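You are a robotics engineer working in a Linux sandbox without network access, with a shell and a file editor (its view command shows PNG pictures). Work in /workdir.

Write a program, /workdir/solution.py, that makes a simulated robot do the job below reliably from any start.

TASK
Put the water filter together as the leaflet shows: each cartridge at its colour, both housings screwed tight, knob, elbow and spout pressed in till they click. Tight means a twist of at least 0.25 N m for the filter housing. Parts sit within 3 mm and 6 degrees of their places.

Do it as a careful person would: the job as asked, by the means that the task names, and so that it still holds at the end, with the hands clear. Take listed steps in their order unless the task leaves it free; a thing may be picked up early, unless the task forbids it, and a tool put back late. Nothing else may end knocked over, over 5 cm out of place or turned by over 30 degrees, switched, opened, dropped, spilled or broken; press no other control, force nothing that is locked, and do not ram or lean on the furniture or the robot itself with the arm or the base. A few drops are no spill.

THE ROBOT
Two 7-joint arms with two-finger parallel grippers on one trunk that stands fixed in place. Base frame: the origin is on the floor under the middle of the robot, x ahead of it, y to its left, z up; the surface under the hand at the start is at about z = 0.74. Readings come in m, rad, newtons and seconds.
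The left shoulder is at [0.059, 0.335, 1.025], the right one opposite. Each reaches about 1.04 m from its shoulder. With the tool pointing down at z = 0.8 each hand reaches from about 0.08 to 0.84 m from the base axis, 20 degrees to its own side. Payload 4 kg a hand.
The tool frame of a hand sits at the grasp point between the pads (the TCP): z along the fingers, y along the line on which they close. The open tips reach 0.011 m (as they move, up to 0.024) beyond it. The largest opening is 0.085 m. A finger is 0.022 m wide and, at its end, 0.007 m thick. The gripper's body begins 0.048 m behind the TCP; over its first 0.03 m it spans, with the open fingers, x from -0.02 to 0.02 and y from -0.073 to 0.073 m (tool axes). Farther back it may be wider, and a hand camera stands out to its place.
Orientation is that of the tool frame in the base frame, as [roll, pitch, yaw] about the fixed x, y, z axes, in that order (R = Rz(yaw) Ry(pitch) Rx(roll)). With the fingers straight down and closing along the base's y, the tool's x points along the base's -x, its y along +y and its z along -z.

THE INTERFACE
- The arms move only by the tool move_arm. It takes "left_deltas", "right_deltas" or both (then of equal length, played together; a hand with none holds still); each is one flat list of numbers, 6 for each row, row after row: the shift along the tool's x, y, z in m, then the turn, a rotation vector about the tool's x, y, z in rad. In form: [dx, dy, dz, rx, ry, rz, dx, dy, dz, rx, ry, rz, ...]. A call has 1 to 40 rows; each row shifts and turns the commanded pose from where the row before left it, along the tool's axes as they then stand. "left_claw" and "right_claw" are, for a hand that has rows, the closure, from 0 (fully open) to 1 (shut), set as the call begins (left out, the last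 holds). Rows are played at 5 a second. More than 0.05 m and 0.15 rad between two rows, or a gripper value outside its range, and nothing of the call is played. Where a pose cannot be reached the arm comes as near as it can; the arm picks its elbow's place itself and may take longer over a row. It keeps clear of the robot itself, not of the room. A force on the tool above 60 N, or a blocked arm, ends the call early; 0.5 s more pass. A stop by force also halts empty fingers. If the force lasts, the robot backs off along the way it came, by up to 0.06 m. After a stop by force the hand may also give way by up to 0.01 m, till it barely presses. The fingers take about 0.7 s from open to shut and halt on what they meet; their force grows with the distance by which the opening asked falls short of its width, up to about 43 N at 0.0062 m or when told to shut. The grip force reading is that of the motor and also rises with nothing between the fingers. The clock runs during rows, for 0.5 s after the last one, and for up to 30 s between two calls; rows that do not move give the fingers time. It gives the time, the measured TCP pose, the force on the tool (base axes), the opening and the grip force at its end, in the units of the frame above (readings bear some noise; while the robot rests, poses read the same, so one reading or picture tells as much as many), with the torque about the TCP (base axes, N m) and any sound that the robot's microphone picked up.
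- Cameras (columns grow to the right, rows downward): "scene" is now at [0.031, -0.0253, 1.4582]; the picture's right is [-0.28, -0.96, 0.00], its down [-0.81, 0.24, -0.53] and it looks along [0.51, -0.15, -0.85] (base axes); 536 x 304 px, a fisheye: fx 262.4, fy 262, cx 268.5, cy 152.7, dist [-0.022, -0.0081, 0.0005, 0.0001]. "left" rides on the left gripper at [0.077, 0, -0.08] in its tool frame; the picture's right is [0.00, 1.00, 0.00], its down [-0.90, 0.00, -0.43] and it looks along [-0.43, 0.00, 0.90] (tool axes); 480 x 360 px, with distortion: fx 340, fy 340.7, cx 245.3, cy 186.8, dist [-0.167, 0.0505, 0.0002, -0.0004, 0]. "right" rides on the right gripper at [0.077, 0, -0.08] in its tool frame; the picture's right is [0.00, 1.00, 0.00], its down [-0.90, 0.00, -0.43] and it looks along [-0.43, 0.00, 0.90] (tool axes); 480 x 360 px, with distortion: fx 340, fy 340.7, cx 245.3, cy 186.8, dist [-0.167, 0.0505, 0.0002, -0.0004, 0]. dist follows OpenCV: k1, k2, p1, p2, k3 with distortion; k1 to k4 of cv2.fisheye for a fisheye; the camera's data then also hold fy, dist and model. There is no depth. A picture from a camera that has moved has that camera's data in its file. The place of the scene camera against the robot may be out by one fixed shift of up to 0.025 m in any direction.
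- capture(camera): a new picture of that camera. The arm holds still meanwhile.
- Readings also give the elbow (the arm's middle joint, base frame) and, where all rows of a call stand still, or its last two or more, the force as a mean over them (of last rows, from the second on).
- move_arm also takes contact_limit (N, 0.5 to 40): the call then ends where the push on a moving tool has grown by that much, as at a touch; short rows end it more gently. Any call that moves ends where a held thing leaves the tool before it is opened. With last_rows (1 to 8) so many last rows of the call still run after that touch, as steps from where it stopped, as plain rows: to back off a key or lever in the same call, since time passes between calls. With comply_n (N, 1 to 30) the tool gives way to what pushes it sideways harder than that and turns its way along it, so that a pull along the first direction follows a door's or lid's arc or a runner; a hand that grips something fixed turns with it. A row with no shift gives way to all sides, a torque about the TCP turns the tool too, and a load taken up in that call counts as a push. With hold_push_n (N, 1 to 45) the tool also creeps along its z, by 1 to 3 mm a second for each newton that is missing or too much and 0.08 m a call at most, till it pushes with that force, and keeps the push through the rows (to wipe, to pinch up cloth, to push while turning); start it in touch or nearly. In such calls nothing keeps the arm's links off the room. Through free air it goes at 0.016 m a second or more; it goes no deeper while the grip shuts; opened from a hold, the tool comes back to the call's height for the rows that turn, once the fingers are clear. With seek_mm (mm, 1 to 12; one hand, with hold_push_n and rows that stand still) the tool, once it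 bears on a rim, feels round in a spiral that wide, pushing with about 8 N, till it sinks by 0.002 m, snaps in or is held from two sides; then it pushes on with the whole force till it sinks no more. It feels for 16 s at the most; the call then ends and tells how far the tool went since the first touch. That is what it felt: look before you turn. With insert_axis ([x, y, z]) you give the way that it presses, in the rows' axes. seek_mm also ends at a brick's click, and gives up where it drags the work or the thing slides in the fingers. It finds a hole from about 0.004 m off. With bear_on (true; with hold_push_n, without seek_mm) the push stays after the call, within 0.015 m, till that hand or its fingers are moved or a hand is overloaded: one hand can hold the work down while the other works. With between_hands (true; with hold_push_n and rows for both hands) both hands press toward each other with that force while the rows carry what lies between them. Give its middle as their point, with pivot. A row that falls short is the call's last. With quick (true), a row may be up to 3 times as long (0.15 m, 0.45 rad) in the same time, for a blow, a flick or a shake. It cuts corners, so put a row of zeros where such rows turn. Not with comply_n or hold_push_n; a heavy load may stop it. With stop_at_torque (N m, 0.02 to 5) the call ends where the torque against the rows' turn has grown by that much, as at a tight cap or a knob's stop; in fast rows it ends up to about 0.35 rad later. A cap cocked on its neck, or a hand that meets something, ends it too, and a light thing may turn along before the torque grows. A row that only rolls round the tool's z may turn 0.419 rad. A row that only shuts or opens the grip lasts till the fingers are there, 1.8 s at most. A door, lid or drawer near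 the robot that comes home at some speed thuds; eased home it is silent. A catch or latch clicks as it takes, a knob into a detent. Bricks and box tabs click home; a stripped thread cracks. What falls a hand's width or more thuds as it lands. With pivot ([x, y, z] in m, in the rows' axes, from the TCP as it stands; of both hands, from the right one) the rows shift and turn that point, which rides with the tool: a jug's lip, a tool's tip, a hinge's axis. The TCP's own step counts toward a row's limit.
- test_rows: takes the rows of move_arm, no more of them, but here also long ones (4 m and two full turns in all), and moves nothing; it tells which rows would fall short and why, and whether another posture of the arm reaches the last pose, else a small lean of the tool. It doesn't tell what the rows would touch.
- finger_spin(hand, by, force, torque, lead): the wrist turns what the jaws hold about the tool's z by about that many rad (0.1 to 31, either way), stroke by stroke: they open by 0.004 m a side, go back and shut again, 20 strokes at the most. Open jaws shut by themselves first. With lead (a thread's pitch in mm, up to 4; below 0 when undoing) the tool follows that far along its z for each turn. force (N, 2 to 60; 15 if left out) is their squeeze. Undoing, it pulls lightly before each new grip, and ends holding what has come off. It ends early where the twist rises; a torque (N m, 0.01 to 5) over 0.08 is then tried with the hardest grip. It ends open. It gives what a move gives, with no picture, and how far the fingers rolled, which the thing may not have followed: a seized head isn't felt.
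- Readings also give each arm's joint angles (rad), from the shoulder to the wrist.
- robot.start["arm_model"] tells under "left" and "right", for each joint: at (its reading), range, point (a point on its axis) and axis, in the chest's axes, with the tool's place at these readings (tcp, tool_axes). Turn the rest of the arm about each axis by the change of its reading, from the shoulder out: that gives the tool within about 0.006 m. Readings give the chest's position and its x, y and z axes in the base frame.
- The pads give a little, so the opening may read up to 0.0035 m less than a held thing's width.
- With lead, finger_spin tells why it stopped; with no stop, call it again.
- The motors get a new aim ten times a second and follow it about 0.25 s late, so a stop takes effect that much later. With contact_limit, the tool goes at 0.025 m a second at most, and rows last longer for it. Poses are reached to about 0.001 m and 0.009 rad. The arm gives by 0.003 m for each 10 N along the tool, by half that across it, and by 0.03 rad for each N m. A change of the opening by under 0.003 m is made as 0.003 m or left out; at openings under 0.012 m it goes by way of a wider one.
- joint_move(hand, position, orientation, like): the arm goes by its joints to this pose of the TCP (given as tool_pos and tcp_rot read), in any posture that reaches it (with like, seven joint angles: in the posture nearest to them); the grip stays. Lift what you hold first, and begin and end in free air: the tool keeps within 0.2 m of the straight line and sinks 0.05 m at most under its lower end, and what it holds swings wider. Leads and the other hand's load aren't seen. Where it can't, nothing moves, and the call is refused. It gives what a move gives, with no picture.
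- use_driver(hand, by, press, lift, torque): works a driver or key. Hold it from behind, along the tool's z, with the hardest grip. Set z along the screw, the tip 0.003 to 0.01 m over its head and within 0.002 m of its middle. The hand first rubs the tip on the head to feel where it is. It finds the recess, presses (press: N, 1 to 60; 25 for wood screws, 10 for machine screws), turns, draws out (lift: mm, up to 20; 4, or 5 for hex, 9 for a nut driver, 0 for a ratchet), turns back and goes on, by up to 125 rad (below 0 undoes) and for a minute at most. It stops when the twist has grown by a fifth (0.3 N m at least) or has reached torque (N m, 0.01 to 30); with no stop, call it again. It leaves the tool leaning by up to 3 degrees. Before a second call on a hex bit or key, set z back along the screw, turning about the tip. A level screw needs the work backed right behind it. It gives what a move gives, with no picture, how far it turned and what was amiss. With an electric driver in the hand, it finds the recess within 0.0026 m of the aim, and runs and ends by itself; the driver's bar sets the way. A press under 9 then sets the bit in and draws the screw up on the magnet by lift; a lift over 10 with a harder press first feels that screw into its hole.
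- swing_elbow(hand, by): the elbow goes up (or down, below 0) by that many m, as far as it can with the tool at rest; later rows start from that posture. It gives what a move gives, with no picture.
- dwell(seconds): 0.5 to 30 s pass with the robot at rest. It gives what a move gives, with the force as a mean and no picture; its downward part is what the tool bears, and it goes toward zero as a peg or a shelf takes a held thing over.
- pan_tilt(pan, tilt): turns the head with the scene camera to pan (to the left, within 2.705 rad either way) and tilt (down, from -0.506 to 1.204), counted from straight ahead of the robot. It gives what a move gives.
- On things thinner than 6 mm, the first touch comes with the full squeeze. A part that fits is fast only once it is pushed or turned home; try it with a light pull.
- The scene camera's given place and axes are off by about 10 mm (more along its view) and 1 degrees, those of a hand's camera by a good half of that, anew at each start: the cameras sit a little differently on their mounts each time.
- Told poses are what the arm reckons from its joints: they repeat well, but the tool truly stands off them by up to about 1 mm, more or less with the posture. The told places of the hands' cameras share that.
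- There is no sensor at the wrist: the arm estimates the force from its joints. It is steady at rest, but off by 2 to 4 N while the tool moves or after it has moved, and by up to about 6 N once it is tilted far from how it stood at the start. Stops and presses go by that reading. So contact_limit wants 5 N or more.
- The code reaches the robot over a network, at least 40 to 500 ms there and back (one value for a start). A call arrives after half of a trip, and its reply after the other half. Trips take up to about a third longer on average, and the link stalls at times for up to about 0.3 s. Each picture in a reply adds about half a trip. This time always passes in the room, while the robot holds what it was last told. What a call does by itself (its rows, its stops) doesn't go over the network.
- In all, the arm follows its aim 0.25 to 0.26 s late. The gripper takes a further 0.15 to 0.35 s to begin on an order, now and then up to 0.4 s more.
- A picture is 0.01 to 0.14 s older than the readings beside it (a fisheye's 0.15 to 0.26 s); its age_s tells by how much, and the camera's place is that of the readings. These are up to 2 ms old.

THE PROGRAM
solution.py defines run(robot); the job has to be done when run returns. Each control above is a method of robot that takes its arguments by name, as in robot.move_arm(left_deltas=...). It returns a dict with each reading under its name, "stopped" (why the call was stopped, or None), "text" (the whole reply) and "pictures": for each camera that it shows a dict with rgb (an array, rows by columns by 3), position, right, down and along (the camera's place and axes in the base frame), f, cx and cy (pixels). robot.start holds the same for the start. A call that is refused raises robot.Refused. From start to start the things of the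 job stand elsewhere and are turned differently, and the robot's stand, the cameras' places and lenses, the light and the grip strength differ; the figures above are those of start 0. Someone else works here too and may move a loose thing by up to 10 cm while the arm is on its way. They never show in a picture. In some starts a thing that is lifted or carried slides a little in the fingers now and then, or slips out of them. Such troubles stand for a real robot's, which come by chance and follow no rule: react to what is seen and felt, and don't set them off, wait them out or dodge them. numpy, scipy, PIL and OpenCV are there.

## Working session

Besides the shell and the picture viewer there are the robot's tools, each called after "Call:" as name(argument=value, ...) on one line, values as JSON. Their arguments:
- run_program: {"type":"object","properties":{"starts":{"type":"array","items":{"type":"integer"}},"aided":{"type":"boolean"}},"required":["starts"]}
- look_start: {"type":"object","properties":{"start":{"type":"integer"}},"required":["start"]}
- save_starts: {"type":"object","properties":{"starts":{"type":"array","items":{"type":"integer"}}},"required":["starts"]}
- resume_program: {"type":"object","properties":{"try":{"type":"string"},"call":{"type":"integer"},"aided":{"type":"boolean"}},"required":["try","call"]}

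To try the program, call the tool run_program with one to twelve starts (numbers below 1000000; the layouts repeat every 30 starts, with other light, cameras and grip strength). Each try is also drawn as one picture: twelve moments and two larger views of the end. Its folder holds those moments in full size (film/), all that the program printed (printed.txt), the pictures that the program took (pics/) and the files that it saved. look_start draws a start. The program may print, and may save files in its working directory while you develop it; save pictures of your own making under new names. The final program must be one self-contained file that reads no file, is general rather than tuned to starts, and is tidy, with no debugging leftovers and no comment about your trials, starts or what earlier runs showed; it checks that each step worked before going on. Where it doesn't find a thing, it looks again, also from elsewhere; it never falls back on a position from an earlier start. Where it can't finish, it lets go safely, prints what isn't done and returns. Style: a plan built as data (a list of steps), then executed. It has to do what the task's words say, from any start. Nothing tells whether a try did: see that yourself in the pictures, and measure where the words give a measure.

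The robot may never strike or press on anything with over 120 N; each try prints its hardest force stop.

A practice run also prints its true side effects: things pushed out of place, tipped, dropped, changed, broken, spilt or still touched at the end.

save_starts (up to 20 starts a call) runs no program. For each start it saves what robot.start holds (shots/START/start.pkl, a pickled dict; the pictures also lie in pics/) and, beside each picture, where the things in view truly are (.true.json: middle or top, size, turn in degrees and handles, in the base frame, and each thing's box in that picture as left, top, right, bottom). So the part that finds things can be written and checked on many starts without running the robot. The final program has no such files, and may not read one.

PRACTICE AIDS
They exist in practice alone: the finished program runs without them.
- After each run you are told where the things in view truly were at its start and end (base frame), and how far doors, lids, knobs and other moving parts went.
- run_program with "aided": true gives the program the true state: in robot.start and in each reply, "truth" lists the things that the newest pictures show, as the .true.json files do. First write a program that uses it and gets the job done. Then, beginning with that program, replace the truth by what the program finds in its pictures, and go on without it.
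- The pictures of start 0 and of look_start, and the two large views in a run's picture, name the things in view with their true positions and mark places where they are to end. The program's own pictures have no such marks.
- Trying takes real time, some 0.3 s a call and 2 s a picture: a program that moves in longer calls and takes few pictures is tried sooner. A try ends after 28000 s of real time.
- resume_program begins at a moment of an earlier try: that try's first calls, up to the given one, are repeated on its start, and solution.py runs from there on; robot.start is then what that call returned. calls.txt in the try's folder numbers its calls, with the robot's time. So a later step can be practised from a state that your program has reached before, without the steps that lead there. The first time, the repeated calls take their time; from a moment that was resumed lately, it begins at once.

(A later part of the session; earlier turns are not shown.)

```bash
cd /workdir; grep -E "====" /tmp/dry_start3/log.txt /tmp/dry_start0/log.txt | cut -c1-140; sed -n 60,125p /tmp/dry_start0/log.txt | cut -c1-120
```

```text
/tmp/dry_start3/log.txt: 143.8 ==== done: sealing ring round the white boss (cpu 4)
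/tmp/dry_start3/log.txt: 176.1 ==== done: sealing ring round the orange boss (cpu 6)
/tmp/dry_start3/log.txt: 210.9 ==== done: pleated cartridge on the white boss (cpu 9)
/tmp/dry_start3/log.txt: 253.8 ==== done: resin cartridge on the orange boss (cpu 13)
/tmp/dry_start3/log.txt: 294.9 ==== done: centring ring on the pleated cartridge (cpu 16)
/tmp/dry_start3/log.txt: 331.1 ==== done: centring ring on the resin cartridge (cpu 18)
/tmp/dry_start3/log.txt: 426.3 ==== housing screwed over the pleated cartridge: no free way for the left hand (cpu 34)
/tmp/dry_start3/log.txt: 474.4 ==== done: housing screwed over the pleated cartridge (cpu 34)
/tmp/dry_start3/log.txt: 569.8 ==== done: housing screwed over the resin cartridge (cpu 38)
/tmp/dry_start3/log.txt: 655.6 ==== done: knob clicked onto the valve (cpu 41)
/tmp/dry_start3/log.txt: 774.5 ==== done: elbow clicked into the blue port (cpu 53)
/tmp/dry_start3/log.txt: 815.4 ==== done: spout clicked into the chrome port (cpu 64)
/tmp/dry_start0/log.txt: 142.0 ==== done: sealing ring round the white boss (cpu 4)
/tmp/dry_start0/log.txt: 175.5 ==== done: sealing ring round the orange boss (cpu 6)
/tmp/dry_start0/log.txt: 206.9 ==== done: pleated cartridge on the white boss (cpu 10)
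/tmp/dry_start0/log.txt: 252.9 ==== done: resin cartridge on the orange boss (cpu 14)
/tmp/dry_start0/log.txt: 294.5 ==== done: centring ring on the pleated cartridge (cpu 18)
/tmp/dry_start0/log.txt: 326.7 ==== done: centring ring on the resin cartridge (cpu 20)
/tmp/dry_start0/log.txt: 441.1 ==== done: housing screwed over the pleated cartridge (cpu 25)
/tmp/dry_start0/log.txt: 549.3 ==== done: housing screwed over the resin cartridge (cpu 29)
/tmp/dry_start0/log.txt: 647.5 ==== done: knob clicked onto the valve (cpu 37)
/tmp/dry_start0/log.txt: 783.5 ==== done: elbow clicked into the blue port (cpu 61)
/tmp/dry_start0/log.txt: 838.9 ==== done: spout clicked into the chrome port (cpu 63)
 125.1 # 60 inspect/look_at_base/view pic 23 left
 125.1 # 61 inspect/look_at_base/view pic 24 right
 128.9 # 62 reach_over/park/travel/swing R joint   | p 490.1 -261.6 389.4 | F 0.0 0.0 0.0 | M 0.00 0.00 0.00 | w 85.2  
 131.4 # 63 slip_down/reach_over/jaws L move_ 1 left_claw=0.47 | p -56.2 -7.3 155.6 | F 0.0 0.0 0.0 | M 0.00 0.00 0.00 |
 133.7 # 64 slip_down/reach_over/travel/swing L joint   | p -45.0 12.0 130.2 | F 0.0 0.0 0.0 | M 0.00 0.00 0.00 | w 45.0
 133.7 # 65 slip_down/reach_over/view pic 25 left
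 137.1 # 66 slip_down/feel/play L move_ 13 contact_limit=12.00 | p -45.0 12.0 69.2 | F 0.0 0.0 0.0 | M 0.00 0.00 0.00 | 
 138.5 # 67 slip_down/leave/slide/play L move_ 3  | p -45.0 11.9 130.2 | F 0.0 0.0 0.0 | M 0.00 0.00 0.00 | w 45.0  
 142.0 # 68 watch/aim_camera/travel/swing R joint   | p 35.2 15.5 122.0 | F 0.0 0.0 0.0 | M 0.00 0.00 0.00 | w 85.2  
 142.0 # 69 inspect/look_at_base/view pic 26 left
 142.0 # 70 inspect/look_at_base/view pic 27 right
 142.0 ==== done: sealing ring round the white boss (cpu 4)
 145.5 # 71 take/park/travel/swing R joint   | p 490.1 -261.6 389.4 | F 0.0 0.0 0.0 | M 0.00 0.00 0.00 | w 85.2  
 148.0 # 72 fetch/take/jaws L move_ 1 left_claw=0.75 | p -45.0 11.9 130.2 | F 0.0 0.0 0.0 | M 0.00 0.00 0.00 | w 21.5  
 151.5 # 73 fetch/take/travel/swing L joint   | p -193.5 -128.9 144.2 | F 0.0 0.0 0.0 | M 0.00 0.00 0.00 | w 21.5  
 151.5 # 74 take/close_in/locate/view pic 28 left
 154.9 # 75 take/close_in/feel/play L move_ 13 contact_limit=8.00 | p -182.3 -130.6 80.3 | F 0.0 0.0 0.0 | M 0.00 0.00 0
 154.9 # 76 take/close_in/locate/view pic 29 left
 157.3 # 77 take/close_in/feel/play L move_ 8 contact_limit=8.00 | p -176.1 -131.5 44.8 | F 0.0 0.0 0.0 | M 0.00 0.00 0.
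 159.8 # 78 fetch/take/close_in/shut L move_ 1 left_claw=1.00 | p -176.1 -131.5 44.8 | F 0.0 0.0 0.0 | M 0.00 0.00 0.00 
 161.2 # 79 fetch/take/slide/play L move_ 3  | p -176.1 -131.6 134.8 | F 0.0 0.0 0.0 | M 0.00 0.00 0.00 | w 6.5  
 164.4 # 80 insert/travel/swing L joint   | p 41.7 -10.3 124.2 | F 0.0 0.0 0.0 | M 0.00 0.00 0.00 | w 6.5  
 168.0 # 81 watch/aim_camera/travel/swing R joint   | p 125.2 12.5 141.5 | F 0.0 0.0 0.0 | M 0.00 0.00 0.00 | w 85.2  
 168.0 # 82 insert/line_up/look_at_base/view pic 30 left
 168.0 # 83 insert/line_up/look_at_base/view pic 31 right
 170.4 # 84 insert/line_up/feel/play L move_ 8 contact_limit=8.00 | p 41.7 -10.3 88.3 | F 0.0 0.0 0.0 | M 0.00 0.00 0.00
 170.4 # 85 insert/line_up/look_at_base/view pic 32 left
 170.4 # 86 insert/line_up/look_at_base/view pic 33 right
 171.6 # 87 insert/lower/feel/play L move_ 2 contact_limit=8.00 | p 41.7 -10.3 81.3 | F 0.0 0.0 0.0 | M 0.00 0.00 0.00 |
 174.1 # 88 insert/let_go/jaws L move_ 1 left_claw=0.87 | p 41.7 -10.3 81.3 | F 0.0 0.0 0.0 | M 0.00 0.00 0.00 | w 11.5 
 175.5 # 89 insert/let_go/slide/play L move_ 3  | p 28.7 -10.3 155.1 | F 0.0 0.0 0.0 | M 0.00 0.00 0.00 | w 11.5  
 175.5 # 90 inspect/look_at_base/view pic 34 left
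 175.5 # 91 inspect/look_at_base/view pic 35 right
 175.5 ==== done: sealing ring round the orange boss (cpu 6)
 178.9 # 92 take/park/travel/swing R joint   | p 490.1 -261.6 389.4 | F 0.0 0.0 0.0 | M 0.00 0.00 0.00 | w 85.2  
 181.4 # 93 fetch/take/jaws L move_ 1 left_claw=0.32 | p 28.7 -10.3 155.1 | F 0.0 0.0 0.0 | M 0.00 0.00 0.00 | w 57.6  
 183.6 # 94 fetch/take/travel/swing L joint   | p -189.0 -24.4 188.7 | F 0.0 0.0 0.0 | M 0.00 0.00 0.00 | w 57.6  
 183.6 # 95 take/close_in/locate/view pic 36 left
 187.0 # 96 take/close_in/feel/play L move_ 13 contact_limit=8.00 | p -177.3 -24.9 124.9 | F 0.0 0.0 0.0 | M 0.00 0.00 0
 187.0 # 97 take/close_in/locate/view pic 37 left
 189.4 # 98 take/close_in/feel/play L move_ 8 contact_limit=8.00 | p -171.0 -25.2 90.4 | F 0.0 0.0 0.0 | M 0.00 0.00 0.0
 191.9 # 99 fetch/take/close_in/shut L move_ 1 left_claw=1.00 | p -171.0 -25.2 90.4 | F 0.0 0.0 0.0 | M 0.00 0.00 0.00 |
 193.3 # 100 fetch/take/slide/play L move_ 3  | p -171.0 -25.2 180.4 | F 0.0 0.0 0.0 | M 0.00 0.00 0.00 | w 33.6  
 195.4 # 101 insert/travel/swing L joint   | p -46.7 11.9 192.4 | F 0.0 0.0 0.0 | M 0.00 0.00 0.00 | w 33.6  
 198.6 # 102 watch/aim_camera/travel/swing R joint   | p 34.8 -7.5 157.3 | F 0.0 0.0 0.0 | M 0.00 0.00 0.00 | w 85.2  
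 198.6 # 103 insert/line_up/look_at_base/view pic 38 left
 198.6 # 104 insert/line_up/look_at_base/view pic 39 right
 201.0 # 105 insert/line_up/feel/play L move_ 8 contact_limit=8.00 | p -46.7 12.0 156.4 | F 0.0 0.0 0.0 | M 0.00 0.00 0.
 201.0 # 106 insert/line_up/look_at_base/view pic 40 left
 201.0 # 107 insert/line_up/look_at_base/view pic 41 right
 203.0 # 108 insert/lower/feel/play L move_ 6 contact_limit=8.00 | p -46.7 12.0 131.4 | F 0.0 0.0 0.0 | M 0.00 0.00 0.00
 205.5 # 109 insert/let_go/jaws L move_ 1 left_claw=0.49 | p -46.7 12.0 131.4 | F 0.0 0.0 0.0 | M 0.00 0.00 0.00 | w 43.
 206.9 # 110 insert/let_go/slide/play L move_ 3  | p -59.7 12.0 205.3 | F 0.0 0.0 0.0 | M 0.00 0.00 0.00 | w 43.6  
 206.9 # 111 inspect/look_at_base/view pic 42 left
 206.9 # 112 inspect/look_at_base/view pic 43 right
 206.9 ==== done: pleated cartridge on the white boss (cpu 10)
 210.2 # 113 take/park/travel/swing R joint   | p 490.1 -261.6 389.4 | F 0.0 0.0 0.0 | M 0.00 0.00 0.00 | w 85.2  
 212.7 # 114 fetch/take/jaws L move_ 1 left_claw=0.32 | p -59.7 12.0 205.3 | F 0.0 0.0 0.0 | M 0.00 0.00 0.00 | w 57.6  
 214.9 # 115 fetch/take/travel/swing L joint   | p -237.9 31.6 186.9 | F 0.0 0.0 0.0 | M 0.00 0.00 0.00 | w 57.6  
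 214.9 # 116 take/close_in/locate/view pic 44 left
 218.3 # 117 take/close_in/feel/play L move_ 13 contact_limit=8.00 | p -248.3 36.1 123.0 | F 0.0 0.0 0.0 | M 0.00 0.00 0
 218.3 # 118 take/close_in/locate/view pic 45 left
 220.7 # 119 take/close_in/feel/play L move_ 8 contact_limit=8.00 | p -253.9 38.5 88.5 | F 0.0 0.0 0.0 | M 0.00 0.00 0.0
 223.2 # 120 fetch/take/close_in/shut L move_ 1 left_claw=1.00 | p -253.9 38.5 88.5 | F 0.0 0.0 0.0 | M 0.00 0.00 0.00 |
 224.8 # 121 fetch/take/slide/play L move_ 4  | p -253.9 38.5 178.5 | F 0.0 0.0 0.0 | M 0.00 0.00 0.00 | w 33.6  
 229.5 # 122 insert/travel/swing L joint   | p 50.7 -154.8 365.5 | F 0.0 0.0 0.0 | M 0.00 0.00 0.00 | w 33.6  
```

Call:
run_program(starts=[0,3,5,9], aided=true)

```text
start 0: the program ran to its end; ended at 696 s after 311 calls; force stops 0; side effects: none; picture: runs/014_start0/film.png
truly, at the start (base frame, m): sealing ring middle [0.551, 0.265, 0.761], turned -90.0 degrees; pleated cartridge middle [0.636, 0.18, 0.798], turned -90.0 degrees; centring ring middle [0.715, 0.182, 0.756], turned -145.0 degrees; sealing ring middle [0.551, 0.18, 0.761], turned -90.0 degrees; resin cartridge middle [0.7, 0.266, 0.798], turned 177.0 degrees; centring ring middle [0.47, 0.261, 0.744], turned 160.0 degrees; filter housing middle [0.765, -0.171, 0.777], turned 170.0 degrees; filter housing middle [0.736, -0.255, 0.777], turned -123.0 degrees; swan neck spout middle [0.626, -0.2, 0.817], turned -90.0 degrees; inlet elbow middle [0.571, -0.169, 0.76], turned 39.0 degrees; valve knob middle [0.489, -0.262, 0.756], turned -42.0 degrees; filter base middle [0.661, 0.01, 0.784], turned -90.0 degrees; filter parts board middle [0.641, 0.01, 0.754], turned -90.0 degrees
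truly, at the end (base frame, m): sealing ring middle [0.673, 0.056, 0.786], turned -74.0 degrees; pleated cartridge middle [0.581, 0.053, 0.785], turned -92.0 degrees; centring ring middle [0.715, 0.182, 0.756], turned -145.0 degrees; sealing ring middle [0.673, -0.034, 0.786], turned -164.0 degrees; resin cartridge middle [0.7, 0.266, 0.798], turned 177.0 degrees; centring ring middle [0.47, 0.261, 0.744], turned 160.0 degrees; filter housing middle [0.765, -0.171, 0.777], turned 170.0 degrees; filter housing middle [0.736, -0.255, 0.777], turned -123.0 degrees; swan neck spout middle [0.626, -0.202, 0.816], turned -89.0 degrees; inlet elbow middle [0.571, -0.169, 0.76], turned 39.0 degrees; valve knob middle [0.489, -0.262, 0.756], turned -42.0 degrees
sealing ring round the white boss: the sealing ring slipped out of the fingers
pleated cartridge on the white boss: the pleated cartridge is not home
pleated cartridge on the white boss: the pleated cartridge is not home
pleated cartridge on the white boss: the pleated cartridge is not home
pleated cartridge on the white boss: the pleated cartridge is not home
pleated cartridge on the white boss: the pleated cartridge is not home
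pleated cartridge on the white boss: the pleated cartridge is not home
pleated cartridge on the white boss: the pleated cartridge is not home
pleated cartridge on the white boss: the pleated cartridge is not home
not done: pleated cartridge on the white boss
not done: resin cartridge on the orange boss
not done: centring ring on the pleated cartridge
not done: centring ring on the resin cartridge
not done: housing screwed over the pleated cartridge
not done: housing screwed over the resin cartridge
not done: knob clicked onto the valve
not done: elbow clicked into the blue port
not done: spout clicked into the chrome port
end 695.6 calls 311 pics 125 cpu 160

start 3: the program ran to its end; ended at 486 s after 185 calls; force stops 0; side effects: none; picture: runs/014_start3/film.png
truly, at the start (base frame, m): sealing ring middle [0.749, -0.315, 0.761], turned 90.0 degrees; pleated cartridge middle [0.64, -0.257, 0.798], turned 2.0 degrees; centring ring middle [0.533, -0.264, 0.756], turned -25.0 degrees; sealing ring middle [0.749, -0.23, 0.761], turned 90.0 degrees; resin cartridge middle [0.68, -0.397, 0.781], turned 165.0 degrees; centring ring middle [0.867, -0.191, 0.744], turned 99.0 degrees; filter housing middle [0.574, 0.115, 0.808], turned 90.0 degrees; filter housing middle [0.574, 0.2, 0.808], turned 90.0 degrees; swan neck spout middle [0.674, 0.15, 0.817], turned 90.0 degrees; inlet elbow middle [0.791, 0.16, 0.755], turned 82.0 degrees; valve knob middle [0.763, 0.221, 0.762], turned -154.0 degrees; teal t-shirt middle [0.543, -0.529, 0.776], its own corners (two of the hem, then the upper outer ends) [[0.539, -0.45, 0.745], [0.547, -0.522, 0.745], [0.444, -0.578, 0.745], [0.62, -0.474, 0.745]], the middle of its top edge [0.519, -0.613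, 0.749], 21% lying open; ironing tray middle [0.534, -0.526, 0.755], turned 180.0 degrees; water filter leaflet middle [0.394, -0.06, 0.873], turned 90.0 degrees; filter base middle [0.639, -0.06, 0.784], turned 90.0 degrees; filter parts board middle [0.659, -0.06, 0.754], turned 90.0 degrees
truly, at the end (base frame, m): sealing ring middle [0.627, -0.105, 0.786], turned 153.0 degrees; pleated cartridge middle [0.627, -0.105, 0.844], turned 19.0 degrees; centring ring middle [0.533, -0.264, 0.756], turned -25.0 degrees; sealing ring middle [0.627, -0.016, 0.786], turned 134.0 degrees; resin cartridge middle [0.715, 0.093, 0.798], turned 74.0 degrees; centring ring middle [0.867, -0.191, 0.744], turned 99.0 degrees; filter housing middle [0.574, 0.115, 0.808], turned 90.0 degrees; filter housing middle [0.574, 0.2, 0.808], turned 90.0 degrees; swan neck spout middle [0.675, 0.152, 0.816], turned 91.0 degrees; inlet elbow middle [0.792, 0.16, 0.755], turned 82.0 degrees; teal t-shirt middle [0.543, -0.529, 0.776], its own corners (two of the hem, then the upper outer ends) [[0.539, -0.45, 0.745], [0.547, -0.522, 0.745], [0.444, -0.578, 0.745], [0.62, -0.474, 0.745]], the middle of its top edge [0.519, -0.613, 0.749], 21% lying open; ironing tray middle [0.534, -0.526, 0.755], turned 180.0 degrees
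sealing ring round the white boss: the right hand closed to 0 mm, not to 6 mm
resin cartridge on the orange boss: there is no way to grip the resin cartridge
resin cartridge on the orange boss: there is no way to grip the resin cartridge
resin cartridge on the orange boss: there is no way to grip the resin cartridge
resin cartridge on the orange boss: no free way for the right hand
resin cartridge on the orange boss: no free way for the right hand
resin cartridge on the orange boss: no free way for the right hand
resin cartridge on the orange boss: no free way for the right hand
resin cartridge on the orange boss: no free way for the right hand
not done: resin cartridge on the orange boss
not done: centring ring on the pleated cartridge
not done: centring ring on the resin cartridge
not done: housing screwed over the pleated cartridge
not done: housing screwed over the resin cartridge
not done: knob clicked onto the valve
not done: elbow clicked into the blue port
not done: spout clicked into the chrome port
end 486.3 calls 185 pics 64 cpu 164

start 5: the program ran to its end; ended at 634 s after 332 calls; force stops 0; side effects: none; picture: runs/014_start5/film.png
truly, at the start (base frame, m): sealing ring middle [0.749, -0.315, 0.761], turned 90.0 degrees; pleated cartridge middle [0.619, -0.257, 0.798], turned 99.0 degrees; centring ring middle [0.535, -0.292, 0.756], turned -166.0 degrees; sealing ring middle [0.749, -0.23, 0.761], turned 90.0 degrees; resin cartridge middle [0.641, -0.318, 0.798], turned 162.0 degrees; centring ring middle [0.742, -0.027, 0.756], turned -60.0 degrees; filter housing middle [0.574, 0.115, 0.808], turned 90.0 degrees; filter housing middle [0.486, 0.229, 0.772], turned 45.0 degrees; swan neck spout middle [0.674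, 0.15, 0.817], turned 90.0 degrees; inlet elbow middle [0.717, 0.12, 0.76], turned -120.0 degrees; valve knob middle [0.775, 0.205, 0.762], turned -31.0 degrees; water filter leaflet middle [0.396, -0.067, 0.873], turned 89.0 degrees; filter base middle [0.639, -0.06, 0.784], turned 90.0 degrees; teal t-shirt middle [0.543, -0.528, 0.776], its own corners (two of the hem, then the upper outer ends) [[0.539, -0.449, 0.745], [0.547, -0.521, 0.745], [0.445, -0.577, 0.745], [0.62, -0.473, 0.745]], the middle of its top edge [0.52, -0.612, 0.749], 21% lying open; filter parts board middle [0.659, -0.06, 0.754], turned 90.0 degrees; ironing tray middle [0.534, -0.525, 0.755], turned 180.0 degrees
truly, at the end (base frame, m): sealing ring middle [0.619, -0.11, 0.786], turned 127.0 degrees; pleated cartridge middle [0.618, -0.11, 0.844], turned 124.0 degrees; centring ring middle [0.535, -0.292, 0.756], turned -166.0 degrees; sealing ring middle [0.622, -0.02, 0.786], turned 104.0 degrees; resin cartridge middle [0.641, -0.318, 0.798], turned 162.0 degrees; centring ring middle [0.742, -0.027, 0.756], turned -60.0 degrees; filter housing middle [0.574, 0.115, 0.808], turned 90.0 degrees; filter housing middle [0.486, 0.229, 0.772], turned 45.0 degrees; swan neck spout middle [0.674, 0.152, 0.816], turned 91.0 degrees; teal t-shirt middle [0.543, -0.528, 0.776], its own corners (two of the hem, then the upper outer ends) [[0.539, -0.449, 0.745], [0.547, -0.521, 0.745], [0.445, -0.577, 0.745], [0.62, -0.473, 0.745]], the middle of its top edge [0.52, -0.612, 0.749], 21% lying open; ironing tray middle [0.534, -0.525, 0.755], turned 180.0 degrees
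sealing ring round the white boss: the sealing ring is not home
pleated cartridge on the white boss: the pleated cartridge is not home
pleated cartridge on the white boss: the pleated cartridge is not home
pleated cartridge on the white boss: the pleated cartridge is not home
pleated cartridge on the white boss: the pleated cartridge is not home
pleated cartridge on the white boss: the pleated cartridge is not home
pleated cartridge on the white boss: the pleated cartridge is not home
pleated cartridge on the white boss: the pleated cartridge is not home
pleated cartridge on the white boss: the pleated cartridge is not home
not done: pleated cartridge on the white boss
not done: resin cartridge on the orange boss
not done: centring ring on the pleated cartridge
not done: centring ring on the resin cartridge
not done: housing screwed over the pleated cartridge
not done: housing screwed over the resin cartridge
not done: knob clicked onto the valve
not done: elbow clicked into the blue port
not done: spout clicked into the chrome port
end 634.2 calls 332 pics 122 cpu 145

start 9: the program ran to its end; ended at 299 s after 130 calls; force stops 0; side effects: none; picture: runs/014_start9/film.png
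truly, at the start (base frame, m): sealing ring middle [0.749, -0.265, 0.761], turned 90.0 degrees; pleated cartridge middle [0.673, -0.208, 0.798], turned 121.0 degrees; centring ring middle [0.498, -0.307, 0.744], turned -129.0 degrees; sealing ring middle [0.749, -0.18, 0.761], turned 90.0 degrees; resin cartridge middle [0.637, -0.271, 0.798], turned 69.0 degrees; centring ring middle [0.77, -0.078, 0.756], turned 143.0 degrees; filter housing middle [0.565, 0.165, 0.777], turned -97.0 degrees; filter housing middle [0.583, 0.284, 0.777], turned 83.0 degrees; swan neck spout middle [0.674, 0.2, 0.817], turned 90.0 degrees; inlet elbow middle [0.725, 0.21, 0.76], turned 155.0 degrees; valve knob middle [0.776, 0.277, 0.762], turned -62.0 degrees; water filter leaflet middle [0.38, -0.018, 0.873], turned 90.0 degrees; filter base middle [0.639, -0.01, 0.784], turned 90.0 degrees; filter parts board middle [0.659, -0.01, 0.754], turned 90.0 degrees; teal t-shirt middle [0.543, -0.478, 0.776], its own corners (two of the hem, then the upper outer ends) [[0.539, -0.399, 0.745], [0.547, -0.471, 0.745], [0.445, -0.527, 0.745], [0.62, -0.423, 0.745]], the middle of its top edge [0.52, -0.562, 0.749], 21% lying open; ironing tray middle [0.534, -0.475, 0.755], turned 180.0 degrees
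truly, at the end (base frame, m): sealing ring middle [0.625, -0.056, 0.786], turned 133.0 degrees; pleated cartridge middle [0.673, -0.208, 0.798], turned 121.0 degrees; centring ring middle [0.498, -0.307, 0.744], turned -129.0 degrees; sealing ring middle [0.624, -0.056, 0.79], turned 105.0 degrees; resin cartridge middle [0.637, -0.271, 0.798], turned 69.0 degrees; centring ring middle [0.77, -0.078, 0.756], turned 143.0 degrees; filter housing middle [0.565, 0.165, 0.777], turned -97.0 degrees; filter housing middle [0.583, 0.284, 0.778], turned 83.0 degrees; swan neck spout middle [0.675, 0.202, 0.816], turned 91.0 degrees; teal t-shirt middle [0.543, -0.478, 0.776], its own corners (two of the hem, then the upper outer ends) [[0.539, -0.399, 0.745], [0.547, -0.471, 0.745], [0.445, -0.527, 0.745], [0.62, -0.423, 0.745]], the middle of its top edge [0.52, -0.562, 0.749], 21% lying open; ironing tray middle [0.534, -0.475, 0.755], turned 180.0 degrees
sealing ring round the white boss: the sealing ring is not home
sealing ring round the white boss: the sealing ring is not home
sealing ring round the white boss: no hand reaches the sealing ring at its seat
sealing ring round the white boss: no hand reaches the sealing ring at its seat
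sealing ring round the white boss: no hand reaches the sealing ring at its seat
sealing ring round the white boss: there is no way to grip the sealing ring
sealing ring round the white boss: no hand reaches the sealing ring at its seat
sealing ring round the white boss: no hand reaches the sealing ring at its seat
not done: sealing ring round the white boss
not done: sealing ring round the orange boss
not done: pleated cartridge on the white boss
not done: resin cartridge on the orange boss
not done: centring ring on the pleated cartridge
not done: centring ring on the resin cartridge
not done: housing screwed over the pleated cartridge
not done: housing screwed over the resin cartridge
not done: knob clicked onto the valve
not done: elbow clicked into the blue port
not done: spout clicked into the chrome port
end 298.8 calls 130 pics 53 cpu 95
```

```bash
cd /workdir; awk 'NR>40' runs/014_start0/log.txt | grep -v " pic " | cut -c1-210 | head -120
```

```text
 113.5   find resin cartridge 16 rating 0.77 ERR -0.0 -0.4 0.6 tilt 0.2/0 true 700 266 798
 113.5   find filter housing 16 rating 0.56 ERR -0.7 0.2 1.3 tilt 91.2/91 true 765 -171 777
 113.5   find filter housing 16 rating 0.47 ERR 0.1 -0.1 0.9 tilt 91.3/91 true 736 -255 777
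 113.5   find sealing ring 16 rating 0.72 ERR -0.3 -0.1 1.1 tilt 0.0/0 true 551 180 761
 113.5   find sealing ring 16 rating 0.65 ERR -0.4 0.0 0.8 tilt 0.1/0 true 551 265 761
 113.5   find valve knob 16 rating 0.74 ERR 0.6 -0.2 0.6 tilt 30.4/36 true 489 -262 756
 113.5   find inlet elbow 16 rating 0.62 ERR 1.2 -0.2 0.2 tilt 87.0/91 yaw 0.6 true 571 -169 760
 113.5   find swan neck spout 16 rating 0.51 ERR 0.8 0.5 0.2 tilt 3.5/4 yaw 2.3 true 626 -200 817
 113.5   find pleated cartridge 16 rating 0.63 ERR -0.2 -0.1 0.9 tilt 0.1/0 true 636 180 798
 113.5   find centring ring 16 rating 0.62 ERR -0.0 0.5 -0.1 tilt 0.0/0 true 470 261 744
 113.5   find centring ring 16 rating 0.62 ERR -0.3 0.2 0.3 tilt 0.0/0 true 715 182 756
 144.6 # 41 fetch/take/jaws L move_ 1 left_claw=0.75 | p -469.6 -260.1 389.3 | F 1.8 -0.3 -1.8 | M -0.10 0.31 -0.07 | w 21.6  
 148.2 # 42 fetch/take/travel/swing L joint   | p -253.2 -132.4 145.0 | F 0.7 -0.1 -0.5 | M -0.01 0.18 -0.18 | w 21.6  
 148.2   follow sealing ring take/close_in/locate/track [17] share 0.98 n 145 moved 0.2 -0.1 -0.1 1.3deg ERR -0.2 -0.1 0.7 tilt 1.3/0 true 551 265 761 cpu 0.2
 152.6 # 44 take/close_in/feel/play L move_ 14 contact_limit=8.00 | p -252.4 -131.6 80.0 | F 0.6 -0.5 0.9 | M 0.09 0.00 0.10 | w 21.6  
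 152.6   follow sealing ring take/close_in/locate/track [17, 18] share 0.88 n 266 moved -0.0 -0.0 -0.4 1.5deg ERR -0.2 -0.2 0.3 tilt 0.9/0 true 551 265 761 cpu 0.3
 155.9 # 46 take/close_in/feel/play L move_ 8 contact_limit=8.00 | p -252.3 -131.6 43.0 | F 0.4 -0.4 0.9 | M 0.01 0.07 0.04 | w 21.6  
 157.6 # 47 fetch/take/close_in/shut L move_ 1 left_claw=1.00 | p -252.3 -131.5 43.5 | F 0.5 -0.7 1.1 | M 0.08 0.07 0.04 | w 6.8  
 159.9 # 48 fetch/take/slide/play L move_ 3  | p -251.0 -131.2 133.1 | F 0.7 -1.1 -2.4 | M 0.16 0.10 -0.01 | w 6.8  
 161.7 # 49 insert/travel/swing L joint   | p -280.0 -40.5 218.9 | F 2.7 -0.9 -0.6 | M 0.15 0.47 -0.03 | w 0.0 STOP stopped (left hand): the held thing left the tool; the commanded pose  HEARD thud
 161.7 ==== sealing ring round the white boss: the sealing ring slipped out of the fingers (cpu 34)
 163.1 # 50 recover/jaws L move_ 1 left_claw=0.75 | p -280.0 -40.7 218.7 | F 2.9 -0.9 -0.6 | M 0.12 0.48 -0.03 | w 22.0  
 165.8 # 51 watch/aim_camera/travel/swing L joint   | p -397.0 -49.1 169.8 | F 2.0 -0.7 -2.5 | M 0.16 0.13 -0.14 | w 22.0  
 170.2 # 53 watch/aim_camera/travel/swing L joint   | p -318.6 -55.3 227.1 | F 2.0 -0.2 -0.5 | M 0.30 0.25 -0.04 | w 22.0  
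 173.6 # 54 aim_camera/travel/swing/swing L joint   | p -375.2 -132.8 179.6 | F 1.2 -1.2 -1.5 | M 0.22 0.01 0.08 | w 22.0  
 177.2 # 55 aim_camera/travel/swing/swing L joint   | p -429.0 -87.2 326.2 | F 1.6 0.8 -4.1 | M 0.21 0.15 0.10 | w 22.0  
 179.7 # 56 watch/aim_camera/travel/swing L joint   | p -184.1 -66.8 169.1 | F 1.0 0.9 1.6 | M -0.13 0.30 0.06 | w 22.0  
 182.4 # 58 watch/aim_camera/travel/swing L joint   | p -193.8 -159.8 194.4 | F 2.6 0.5 -1.0 | M 0.07 0.47 0.23 | w 22.0  
 185.8 # 59 watch/aim_camera/travel/swing L joint   | p -365.3 26.4 187.1 | F 1.5 -1.6 -1.7 | M 0.22 0.11 -0.11 | w 22.0  
 185.8   find sealing ring 3 rating 0.47 ERR -0.8 -0.5 0.7 tilt 0.0/0 true 624 286 754
 189.8 # 61 fetch/take/jaws L move_ 1 left_claw=0.75 | p -365.1 26.4 187.1 | F 1.6 -1.4 -1.5 | M 0.23 0.12 -0.09 | w 22.0  
 192.5 # 62 fetch/take/travel/swing L joint   | p -296.9 -37.8 137.2 | F 2.6 1.3 -1.8 | M -0.10 0.36 -0.08 | w 22.0  
 192.5   follow sealing ring take/close_in/locate/track [22] share 0.98 n 138 moved 0.2 0.2 -0.7 1.5deg ERR -0.6 -0.2 0.0 tilt 1.5/0 true 624 286 754 cpu 0.2
 197.6 # 64 take/close_in/feel/play L move_ 14 contact_limit=8.00 | p -298.7 -36.9 72.0 | F 0.6 -0.4 0.8 | M 0.14 0.17 0.11 | w 22.0  
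 197.6   follow sealing ring take/close_in/locate/track [22, 23] share 0.88 n 272 moved 0.1 -0.3 0.4 2.8deg ERR -0.6 -0.5 0.4 tilt 0.7/0 true 624 286 754 cpu 0.3
 201.1 # 66 take/close_in/feel/play L move_ 8 contact_limit=8.00 | p -297.7 -38.9 36.6 | F 1.6 1.0 0.2 | M 0.00 0.36 0.08 | w 22.0  
 202.7 # 67 fetch/take/close_in/shut L move_ 1 left_claw=1.00 | p -298.1 -39.0 36.0 | F 1.8 -0.2 1.0 | M 0.13 0.34 0.12 | w 6.8  
 205.0 # 68 fetch/take/slide/play L move_ 3  | p -296.7 -39.1 125.5 | F 0.1 -2.6 -1.9 | M 0.48 -0.02 0.11 | w 6.8  
 207.3 # 69 insert/travel/swing L joint   | p -264.6 -163.2 189.1 | F 1.2 -1.8 -1.8 | M 0.34 0.37 -0.10 | w 6.8  
 210.0 # 70 insert/travel/swing L joint   | p -66.6 6.4 123.3 | F 1.2 2.2 -1.7 | M -0.18 0.38 -0.01 | w 6.8  
 214.0 # 71 watch/aim_camera/travel/swing R joint   | p 34.9 12.8 141.1 | F -0.4 1.3 0.0 | M -0.12 -0.11 -0.25 | w 85.2  
 214.0   follow filter base insert/line_up/look_at_base/track_base [24, 25] share 0.95 n 395 moved 0.4 -0.3 0.2 0.0deg ERR 0.3 0.0 1.0 tilt 0.0/0 yaw 0.0 true 661 10 784 cpu 1.1
 214.0   follow sealing ring insert/line_up/measure_grip/track [24, 25] share 0.72 n 196 moved 0.6 -0.9 1.8 1.8deg ERR 0.7 -0.6 1.2 tilt 1.8/1 true 673 55 841 cpu 0.4
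 219.9 # 74 insert/line_up/feel/play L move_ 8 contact_limit=8.00 | p -66.9 5.0 86.7 | F 1.6 -0.2 0.5 | M 0.11 0.26 0.13 | w 6.8  
 219.9   follow filter base insert/line_up/look_at_base/track_base [26, 27] share 0.89 n 290 moved 0.0 0.0 -0.1 0.0deg ERR 0.3 0.1 0.9 tilt 0.0/0 yaw 0.1 true 661 10 784 cpu 0.9
 219.9   follow sealing ring insert/line_up/measure_grip/track [26, 27] share 0.78 n 223 moved 0.2 0.7 0.2 4.3deg ERR 0.8 -0.3 0.5 tilt 1.3/1 true 672 56 805 cpu 0.4
 223.5 # 77 insert/line_up/feel/play L move_ 1 contact_limit=8.00 | p -66.1 5.3 86.2 | F 1.4 -0.3 -1.2 | M 0.04 0.21 -0.10 | w 6.8  
 223.5   follow filter base insert/line_up/look_at_base/track_base [28, 29] share 0.92 n 302 moved -0.1 -0.1 0.3 0.1deg ERR 0.2 -0.1 1.1 tilt 0.1/0 yaw 0.1 true 661 10 784 cpu 0.9
 223.5   follow sealing ring insert/line_up/measure_grip/track [28, 29] share 0.79 n 224 moved 0.1 0.1 0.4 1.8deg ERR -0.1 -0.2 1.5 tilt 0.3/1 true 673 55 804 cpu 0.4
 227.3 # 80 insert/lower/feel/play L move_ 2 contact_limit=8.00 | p -66.4 6.8 81.3 | F 0.5 -0.8 2.9 | M 0.27 0.10 -0.15 | w 6.8  
 229.1 # 81 insert/let_go/jaws L move_ 1 left_claw=0.87 | p -68.0 6.8 81.0 | F -1.1 4.2 5.0 | M -0.13 0.21 -0.13 | w 11.6  
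 230.7 # 82 insert/let_go/slide/play L move_ 3  | p -65.2 6.5 154.0 | F 2.0 -0.6 -1.6 | M 0.07 0.13 0.14 | w 12.0  
 230.7   follow filter base inspect/look_at_base/track_base [30, 31] share 0.85 n 326 moved 0.1 0.3 -0.1 0.1deg ERR 0.3 0.2 1.0 tilt 0.1/0 yaw 0.1 true 661 10 784 cpu 1.0
 230.7   follow sealing ring inspect/track [30, 31] share 0.99 n 198 moved -1.2 0.7 -13.6 5.9deg ERR -0.1 -0.4 1.1 tilt 0.3/0 true 673 56 786 cpu 0.3
 230.7   follow sealing ring inspect/track [30, 31] share 1.00 n 168 moved -0.1 0.5 -0.4 12.5deg ERR 0.1 -0.3 0.6 tilt 1.6/0 true 673 56 786 cpu 0.2
 230.7 ==== done: sealing ring round the white boss (cpu 45)
 238.1 # 85 take/park/travel/swing R joint   | p 489.4 -261.7 389.4 | F 1.4 0.1 -0.3 | M 0.02 0.15 0.01 | w 85.2  
 239.6 # 86 fetch/take/jaws L move_ 1 left_claw=0.75 | p -65.3 6.6 153.8 | F 1.0 0.1 -3.0 | M 0.03 -0.06 0.14 | w 22.0  
 244.3 # 87 fetch/take/travel/swing L joint   | p -161.1 -140.1 144.6 | F 3.5 -0.1 -1.7 | M 0.14 0.52 0.01 | w 22.0  
 244.3   follow sealing ring take/close_in/locate/track [32] share 1.00 n 168 moved -0.2 -0.1 -0.4 1.6deg ERR -0.5 -0.2 0.7 tilt 1.6/0 true 551 180 761 cpu 0.2
 248.7 # 89 take/close_in/feel/play L move_ 14 contact_limit=8.00 | p -172.8 -134.9 79.0 | F 1.5 0.0 1.0 | M 0.02 0.30 -0.17 | w 22.0  
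 248.7   follow sealing ring take/close_in/locate/track [32, 33] share 0.95 n 329 moved 0.3 -0.1 -0.7 2.4deg ERR -0.2 -0.3 -0.0 tilt 2.4/0 true 551 180 761 cpu 0.3
 251.9 # 91 take/close_in/feel/play L move_ 8 contact_limit=8.00 | p -178.0 -130.2 44.3 | F 1.9 -1.1 0.5 | M 0.23 0.31 0.12 | w 22.0  
 253.6 # 92 fetch/take/close_in/shut L move_ 1 left_claw=1.00 | p -178.2 -130.2 46.0 | F -1.5 -0.2 2.6 | M 0.17 0.02 0.04 | w 4.4  
 255.9 # 93 fetch/take/slide/play L move_ 3  | p -178.5 -130.4 133.3 | F 2.5 -0.1 -1.8 | M 0.12 0.39 0.13 | w 4.4  
 259.6 # 94 insert/travel/swing L joint   | p 24.7 3.2 123.8 | F 1.6 0.7 -0.5 | M 0.04 0.31 -0.07 | w 4.0  
 264.1 # 95 watch/aim_camera/travel/swing R joint   | p 125.6 12.8 141.7 | F 2.6 0.6 -1.1 | M -0.04 0.18 0.03 | w 85.2  
 264.1   follow filter base insert/line_up/look_at_base/track_base [34, 35] share 0.80 n 423 moved -0.4 -0.2 -0.1 0.3deg ERR -0.1 0.0 0.9 tilt 0.1/0 yaw 0.4 true 661 10 784 cpu 1.4
 264.1   follow sealing ring insert/line_up/measure_grip/track [34, 35] share 0.85 n 219 moved -10.1 -4.3 -3.4 11.9deg ERR 0.4 -0.5 1.1 tilt 11.4/12 true 663 -39 836 cpu 0.4
 269.9 # 98 insert/line_up/feel/play L move_ 8 contact_limit=8.00 | p 16.8 8.4 88.9 | F 2.3 -0.2 -2.3 | M 0.20 0.19 0.00 | w 3.6  
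 269.9   follow filter base insert/line_up/look_at_base/track_base [36, 37] share 0.77 n 355 moved -0.1 0.2 0.0 0.2deg ERR -0.2 0.2 0.9 tilt 0.1/0 yaw 0.6 true 661 10 784 cpu 1.3
 269.9   follow sealing ring insert/line_up/measure_grip/track [36, 37] share 0.81 n 203 moved -0.6 0.2 -0.2 5.8deg ERR 0.0 -0.3 0.7 tilt 1.1/1 true 672 -34 804 cpu 0.3
 273.9 # 101 insert/line_up/feel/play L move_ 1 contact_limit=8.00 | p 17.1 9.8 87.8 | F 0.9 -0.7 -0.3 | M 0.19 -0.02 -0.07 | w 3.6  
 273.9   follow filter base insert/line_up/look_at_base/track_base [38, 39] share 0.80 n 363 moved 0.0 0.1 -0.2 0.1deg ERR -0.2 0.3 0.7 tilt 0.1/0 yaw 0.5 true 661 10 784 cpu 1.4
 273.9   follow sealing ring insert/line_up/measure_grip/track [38, 39] share 0.81 n 198 moved -0.1 0.4 0.3 0.6deg ERR 0.5 0.4 0.4 tilt 0.5/1 true 673 -35 804 cpu 0.3
 278.1 # 104 insert/lower/feel/play L move_ 2 contact_limit=8.00 | p 17.2 9.6 82.4 | F 1.9 -0.2 0.9 | M 0.15 0.22 -0.06 | w 3.6  
 280.0 # 105 insert/let_go/jaws L move_ 1 left_claw=0.87 | p 17.6 9.1 82.1 | F 0.2 -0.1 -0.4 | M -0.08 0.01 -0.09 | w 12.0  
 281.7 # 106 insert/let_go/slide/play L move_ 3  | p 10.9 -15.9 152.1 | F 2.0 -1.5 -2.3 | M 0.22 0.16 0.09 | w 12.0  
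 281.7   follow filter base inspect/look_at_base/track_base [40, 41] share 0.77 n 472 moved 0.0 0.0 -0.0 0.2deg ERR -0.1 0.4 0.6 tilt 0.1/0 yaw 0.3 true 661 10 784 cpu 1.4
 281.7   follow sealing ring inspect/track [40, 41] share 0.99 n 183 moved -0.2 -0.2 -12.3 2.3deg ERR -0.0 -0.7 0.5 tilt 1.8/0 true 673 -34 786 cpu 0.2
 281.7   follow sealing ring inspect/track [40, 41] share 0.99 n 173 moved -0.1 -0.1 -0.2 2.5deg ERR -0.0 -0.7 0.4 tilt 2.0/0 true 673 -34 786 cpu 0.2
 281.7 ==== done: sealing ring round the orange boss (cpu 56)
 291.0 # 109 take/park/travel/swing R joint   | p 488.8 -263.3 390.3 | F 0.2 1.5 -1.4 | M -0.17 -0.14 -0.02 | w 85.2  
 292.9 # 110 fetch/take/jaws L move_ 1 left_claw=0.32 | p 11.4 -15.9 151.9 | F 1.2 -0.8 -2.7 | M 0.18 0.01 0.12 | w 57.2  
 294.9 # 111 fetch/take/travel/swing L joint   | p -161.8 -41.4 186.7 | F 1.0 -1.6 -2.2 | M 0.21 0.21 0.22 | w 57.2  
 294.9   follow pleated cartridge take/close_in/locate/track [42] share 1.00 n 50 moved -0.6 -0.7 0.8 4.4deg ERR -0.8 -0.8 1.7 tilt 2.0/0 true 636 180 798 cpu 0.2
 299.9 # 113 take/close_in/feel/play L move_ 13 contact_limit=8.00 | p -167.6 -30.7 125.0 | F 1.9 -1.3 -2.7 | M 0.23 0.27 -0.16 | w 57.2  
 299.9   follow pleated cartridge take/close_in/locate/track [42, 43] share 0.85 n 139 moved 1.0 0.8 -0.6 3.6deg ERR 0.2 0.0 1.1 tilt 0.4/0 true 636 180 798 cpu 0.3
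 303.1 # 115 take/close_in/feel/play L move_ 8 contact_limit=8.00 | p -169.2 -25.2 88.1 | F 1.4 1.3 0.0 | M -0.18 0.23 0.04 | w 57.2  
 304.9 # 116 fetch/take/close_in/shut L move_ 1 left_claw=1.00 | p -169.0 -25.4 88.0 | F 0.9 1.3 -0.2 | M -0.28 0.21 0.02 | w 33.6  
 307.4 # 117 fetch/take/slide/play L move_ 4  | p -169.3 -25.5 177.5 | F 2.5 0.1 -2.7 | M 0.08 0.42 0.02 | w 33.6  
 309.7 # 118 insert/travel/swing L joint   | p -44.5 10.4 191.1 | F 2.0 -0.7 -1.2 | M 0.10 0.38 0.13 | w 33.6  
 313.9 # 119 watch/aim_camera/travel/swing R joint   | p 34.2 -7.9 157.7 | F 0.2 0.7 -0.5 | M -0.05 -0.03 -0.14 | w 85.2  
 313.9   follow filter base insert/line_up/look_at_base/track_base [44, 45] share 0.87 n 562 moved 0.3 0.0 0.6 0.2deg ERR 0.2 0.4 1.3 tilt 0.1/0 yaw 0.1 true 661 10 784 cpu 1.5
 313.9   follow pleated cartridge insert/line_up/measure_grip/track [44, 45] share 0.64 n 132 moved -0.5 -0.8 -5.2 0.9deg ERR -0.9 -0.6 -5.8 tilt 1.1/0 true 673 55 902 cpu 0.2
 319.8 # 122 insert/line_up/feel/play L move_ 6 contact_limit=8.00 | p -46.3 10.9 162.7 | F 2.4 -0.6 -0.3 | M 0.24 0.44 -0.02 | w 33.6  
 319.8   follow filter base insert/line_up/look_at_base/track_base [46, 47] share 0.83 n 539 moved -0.3 -0.0 0.3 0.1deg ERR -0.1 0.4 1.5 tilt 0.1/0 yaw 0.2 true 661 10 784 cpu 1.6
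 319.8   follow pleated cartridge insert/line_up/measure_grip/track [46, 47] share 0.56 n 120 moved 0.3 0.3 3.6 1.4deg ERR -0.2 -1.0 -1.9 tilt 1.6/1 true 673 57 873 cpu 0.3
 324.2 # 125 insert/line_up/feel/play L move_ 1 contact_limit=8.00 | p -44.8 10.2 160.1 | F 2.8 0.3 -2.3 | M 0.12 0.32 -0.16 | w 33.6  
 324.2   follow filter base insert/line_up/look_at_base/track_base [48, 49] share 0.85 n 557 moved 0.1 0.0 -0.1 0.0deg ERR 0.0 0.4 1.5 tilt 0.1/0 yaw 0.1 true 661 10 784 cpu 1.7
 324.2   follow pleated cartridge insert/line_up/measure_grip/track [48, 49] share 0.54 n 116 moved 0.2 0.3 -0.2 0.2deg ERR -0.1 -1.0 -2.4 tilt 0.4/1 true 673 56 871 cpu 0.3
 329.6 # 128 insert/lower/feel/play L move_ 6 contact_limit=8.00 | p -45.0 9.9 133.8 | F 0.1 -2.0 1.0 | M 0.23 0.22 0.03 | w 33.6  
 331.2 # 129 insert/let_go/jaws L move_ 1 left_claw=0.49 | p -45.0 9.9 133.7 | F 0.2 -1.5 0.9 | M 0.22 0.20 0.02 | w 43.2  
 333.4 # 130 insert/let_go/slide/play L move_ 3  | p -43.2 -2.6 205.9 | F 0.7 -1.0 -1.7 | M 0.23 0.00 0.01 | w 43.2  
 333.4   follow filter base inspect/look_at_base/track_base [50, 51] share 0.86 n 508 moved -0.2 -0.2 0.3 0.0deg ERR -0.1 0.2 1.8 tilt 0.1/0 yaw 0.2 true 661 10 784 cpu 1.6
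 333.4   follow pleated cartridge inspect/track [50, 51] share 0.82 n 83 moved 0.1 -1.0 0.3 2.1deg ERR -0.2 -1.8 -1.5 tilt 1.9/0 true 673 56 844 cpu 0.3
 333.4   follow pleated cartridge inspect/track [50, 51] share 0.80 n 81 moved 0.1 -0.9 -3.2 1.8deg ERR -0.1 -1.7 -1.4 tilt 1.7/0 true 673 56 844 cpu 0.3
 333.4 ==== pleated cartridge on the white boss: the pleated cartridge is not home (cpu 68)
 342.8 # 133 take/park/travel/swing R joint   | p 489.3 -262.3 388.7 | F 0.3 2.0 0.3 | M -0.24 -0.10 0.06 | w 85.2  
 344.4 # 134 fetch/take/jaws L move_ 1 left_claw=0.32 | p -43.3 -2.6 205.9 | F -1.6 -2.2 -1.9 | M 0.39 -0.14 -0.05 | w 57.2  
 345.8 # 135 fetch/take/travel/swing L joint   | p -43.2 -3.1 229.8 | F 0.8 -1.4 -1.7 | M 0.13 0.20 -0.05 | w 57.2  
 345.8   follow pleated cartridge take/close_in/locate/track [52] share 0.96 n 23 moved -1.4 -0.8 -0.8 3.0deg ERR -1.6 -2.6 -2.3 tilt 3.8/0 true 673 56 844 cpu 0.2
 350.3 # 137 take/close_in/feel/play L move_ 14 contact_limit=8.00 | p -44.4 4.6 163.9 | F 2.8 -0.5 0.2 | M 0.17 0.40 -0.12 | w 57.2  
 350.3   follow pleated cartridge take/close_in/locate/track [52, 53] share 0.77 n 88 moved 1.5 1.7 3.1 3.0deg ERR -0.1 -1.0 0.8 tilt 0.9/0 true 673 56 844 cpu 0.3
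 354.1 # 139 take/close_in/feel/play L move_ 7 contact_limit=8.00 | p -44.0 11.2 135.0 | F -0.7 0.0 -1.2 | M 0.07 -0.08 -0.22 | w 57.2  
 356.3 # 140 fetch/take/close_in/shut L move_ 1 left_claw=1.00 | p -44.2 11.3 135.1 | F -0.5 0.2 -1.3 | M 0.05 -0.04 -0.22 | w 33.6  
 357.8 # 141 fetch/take/slide/play L move_ 3  | p -45.0 10.8 223.7 | F 1.3 -0.7 -2.0 | M 0.12 0.24 -0.17 | w 33.6  
 359.1 # 142 insert/travel/swing L joint   | p -45.1 10.9 192.6 | F 0.7 0.2 -1.1 | M -0.06 0.11 0.03 | w 33.6  
 363.2 # 143 watch/aim_camera/travel/swing R joint   | p 34.5 -7.8 156.8 | F 1.6 1.9 -2.6 | M -0.04 0.12 -0.05 | w 85.2  
 363.2   follow filter base insert/line_up/look_at_base/track_base [54, 55] share 0.86 n 554 moved 0.3 0.2 -0.3 0.1deg ERR 0.1 0.4 1.5 tilt 0.1/0 yaw 0.1 true 661 10 784 cpu 1.6
```

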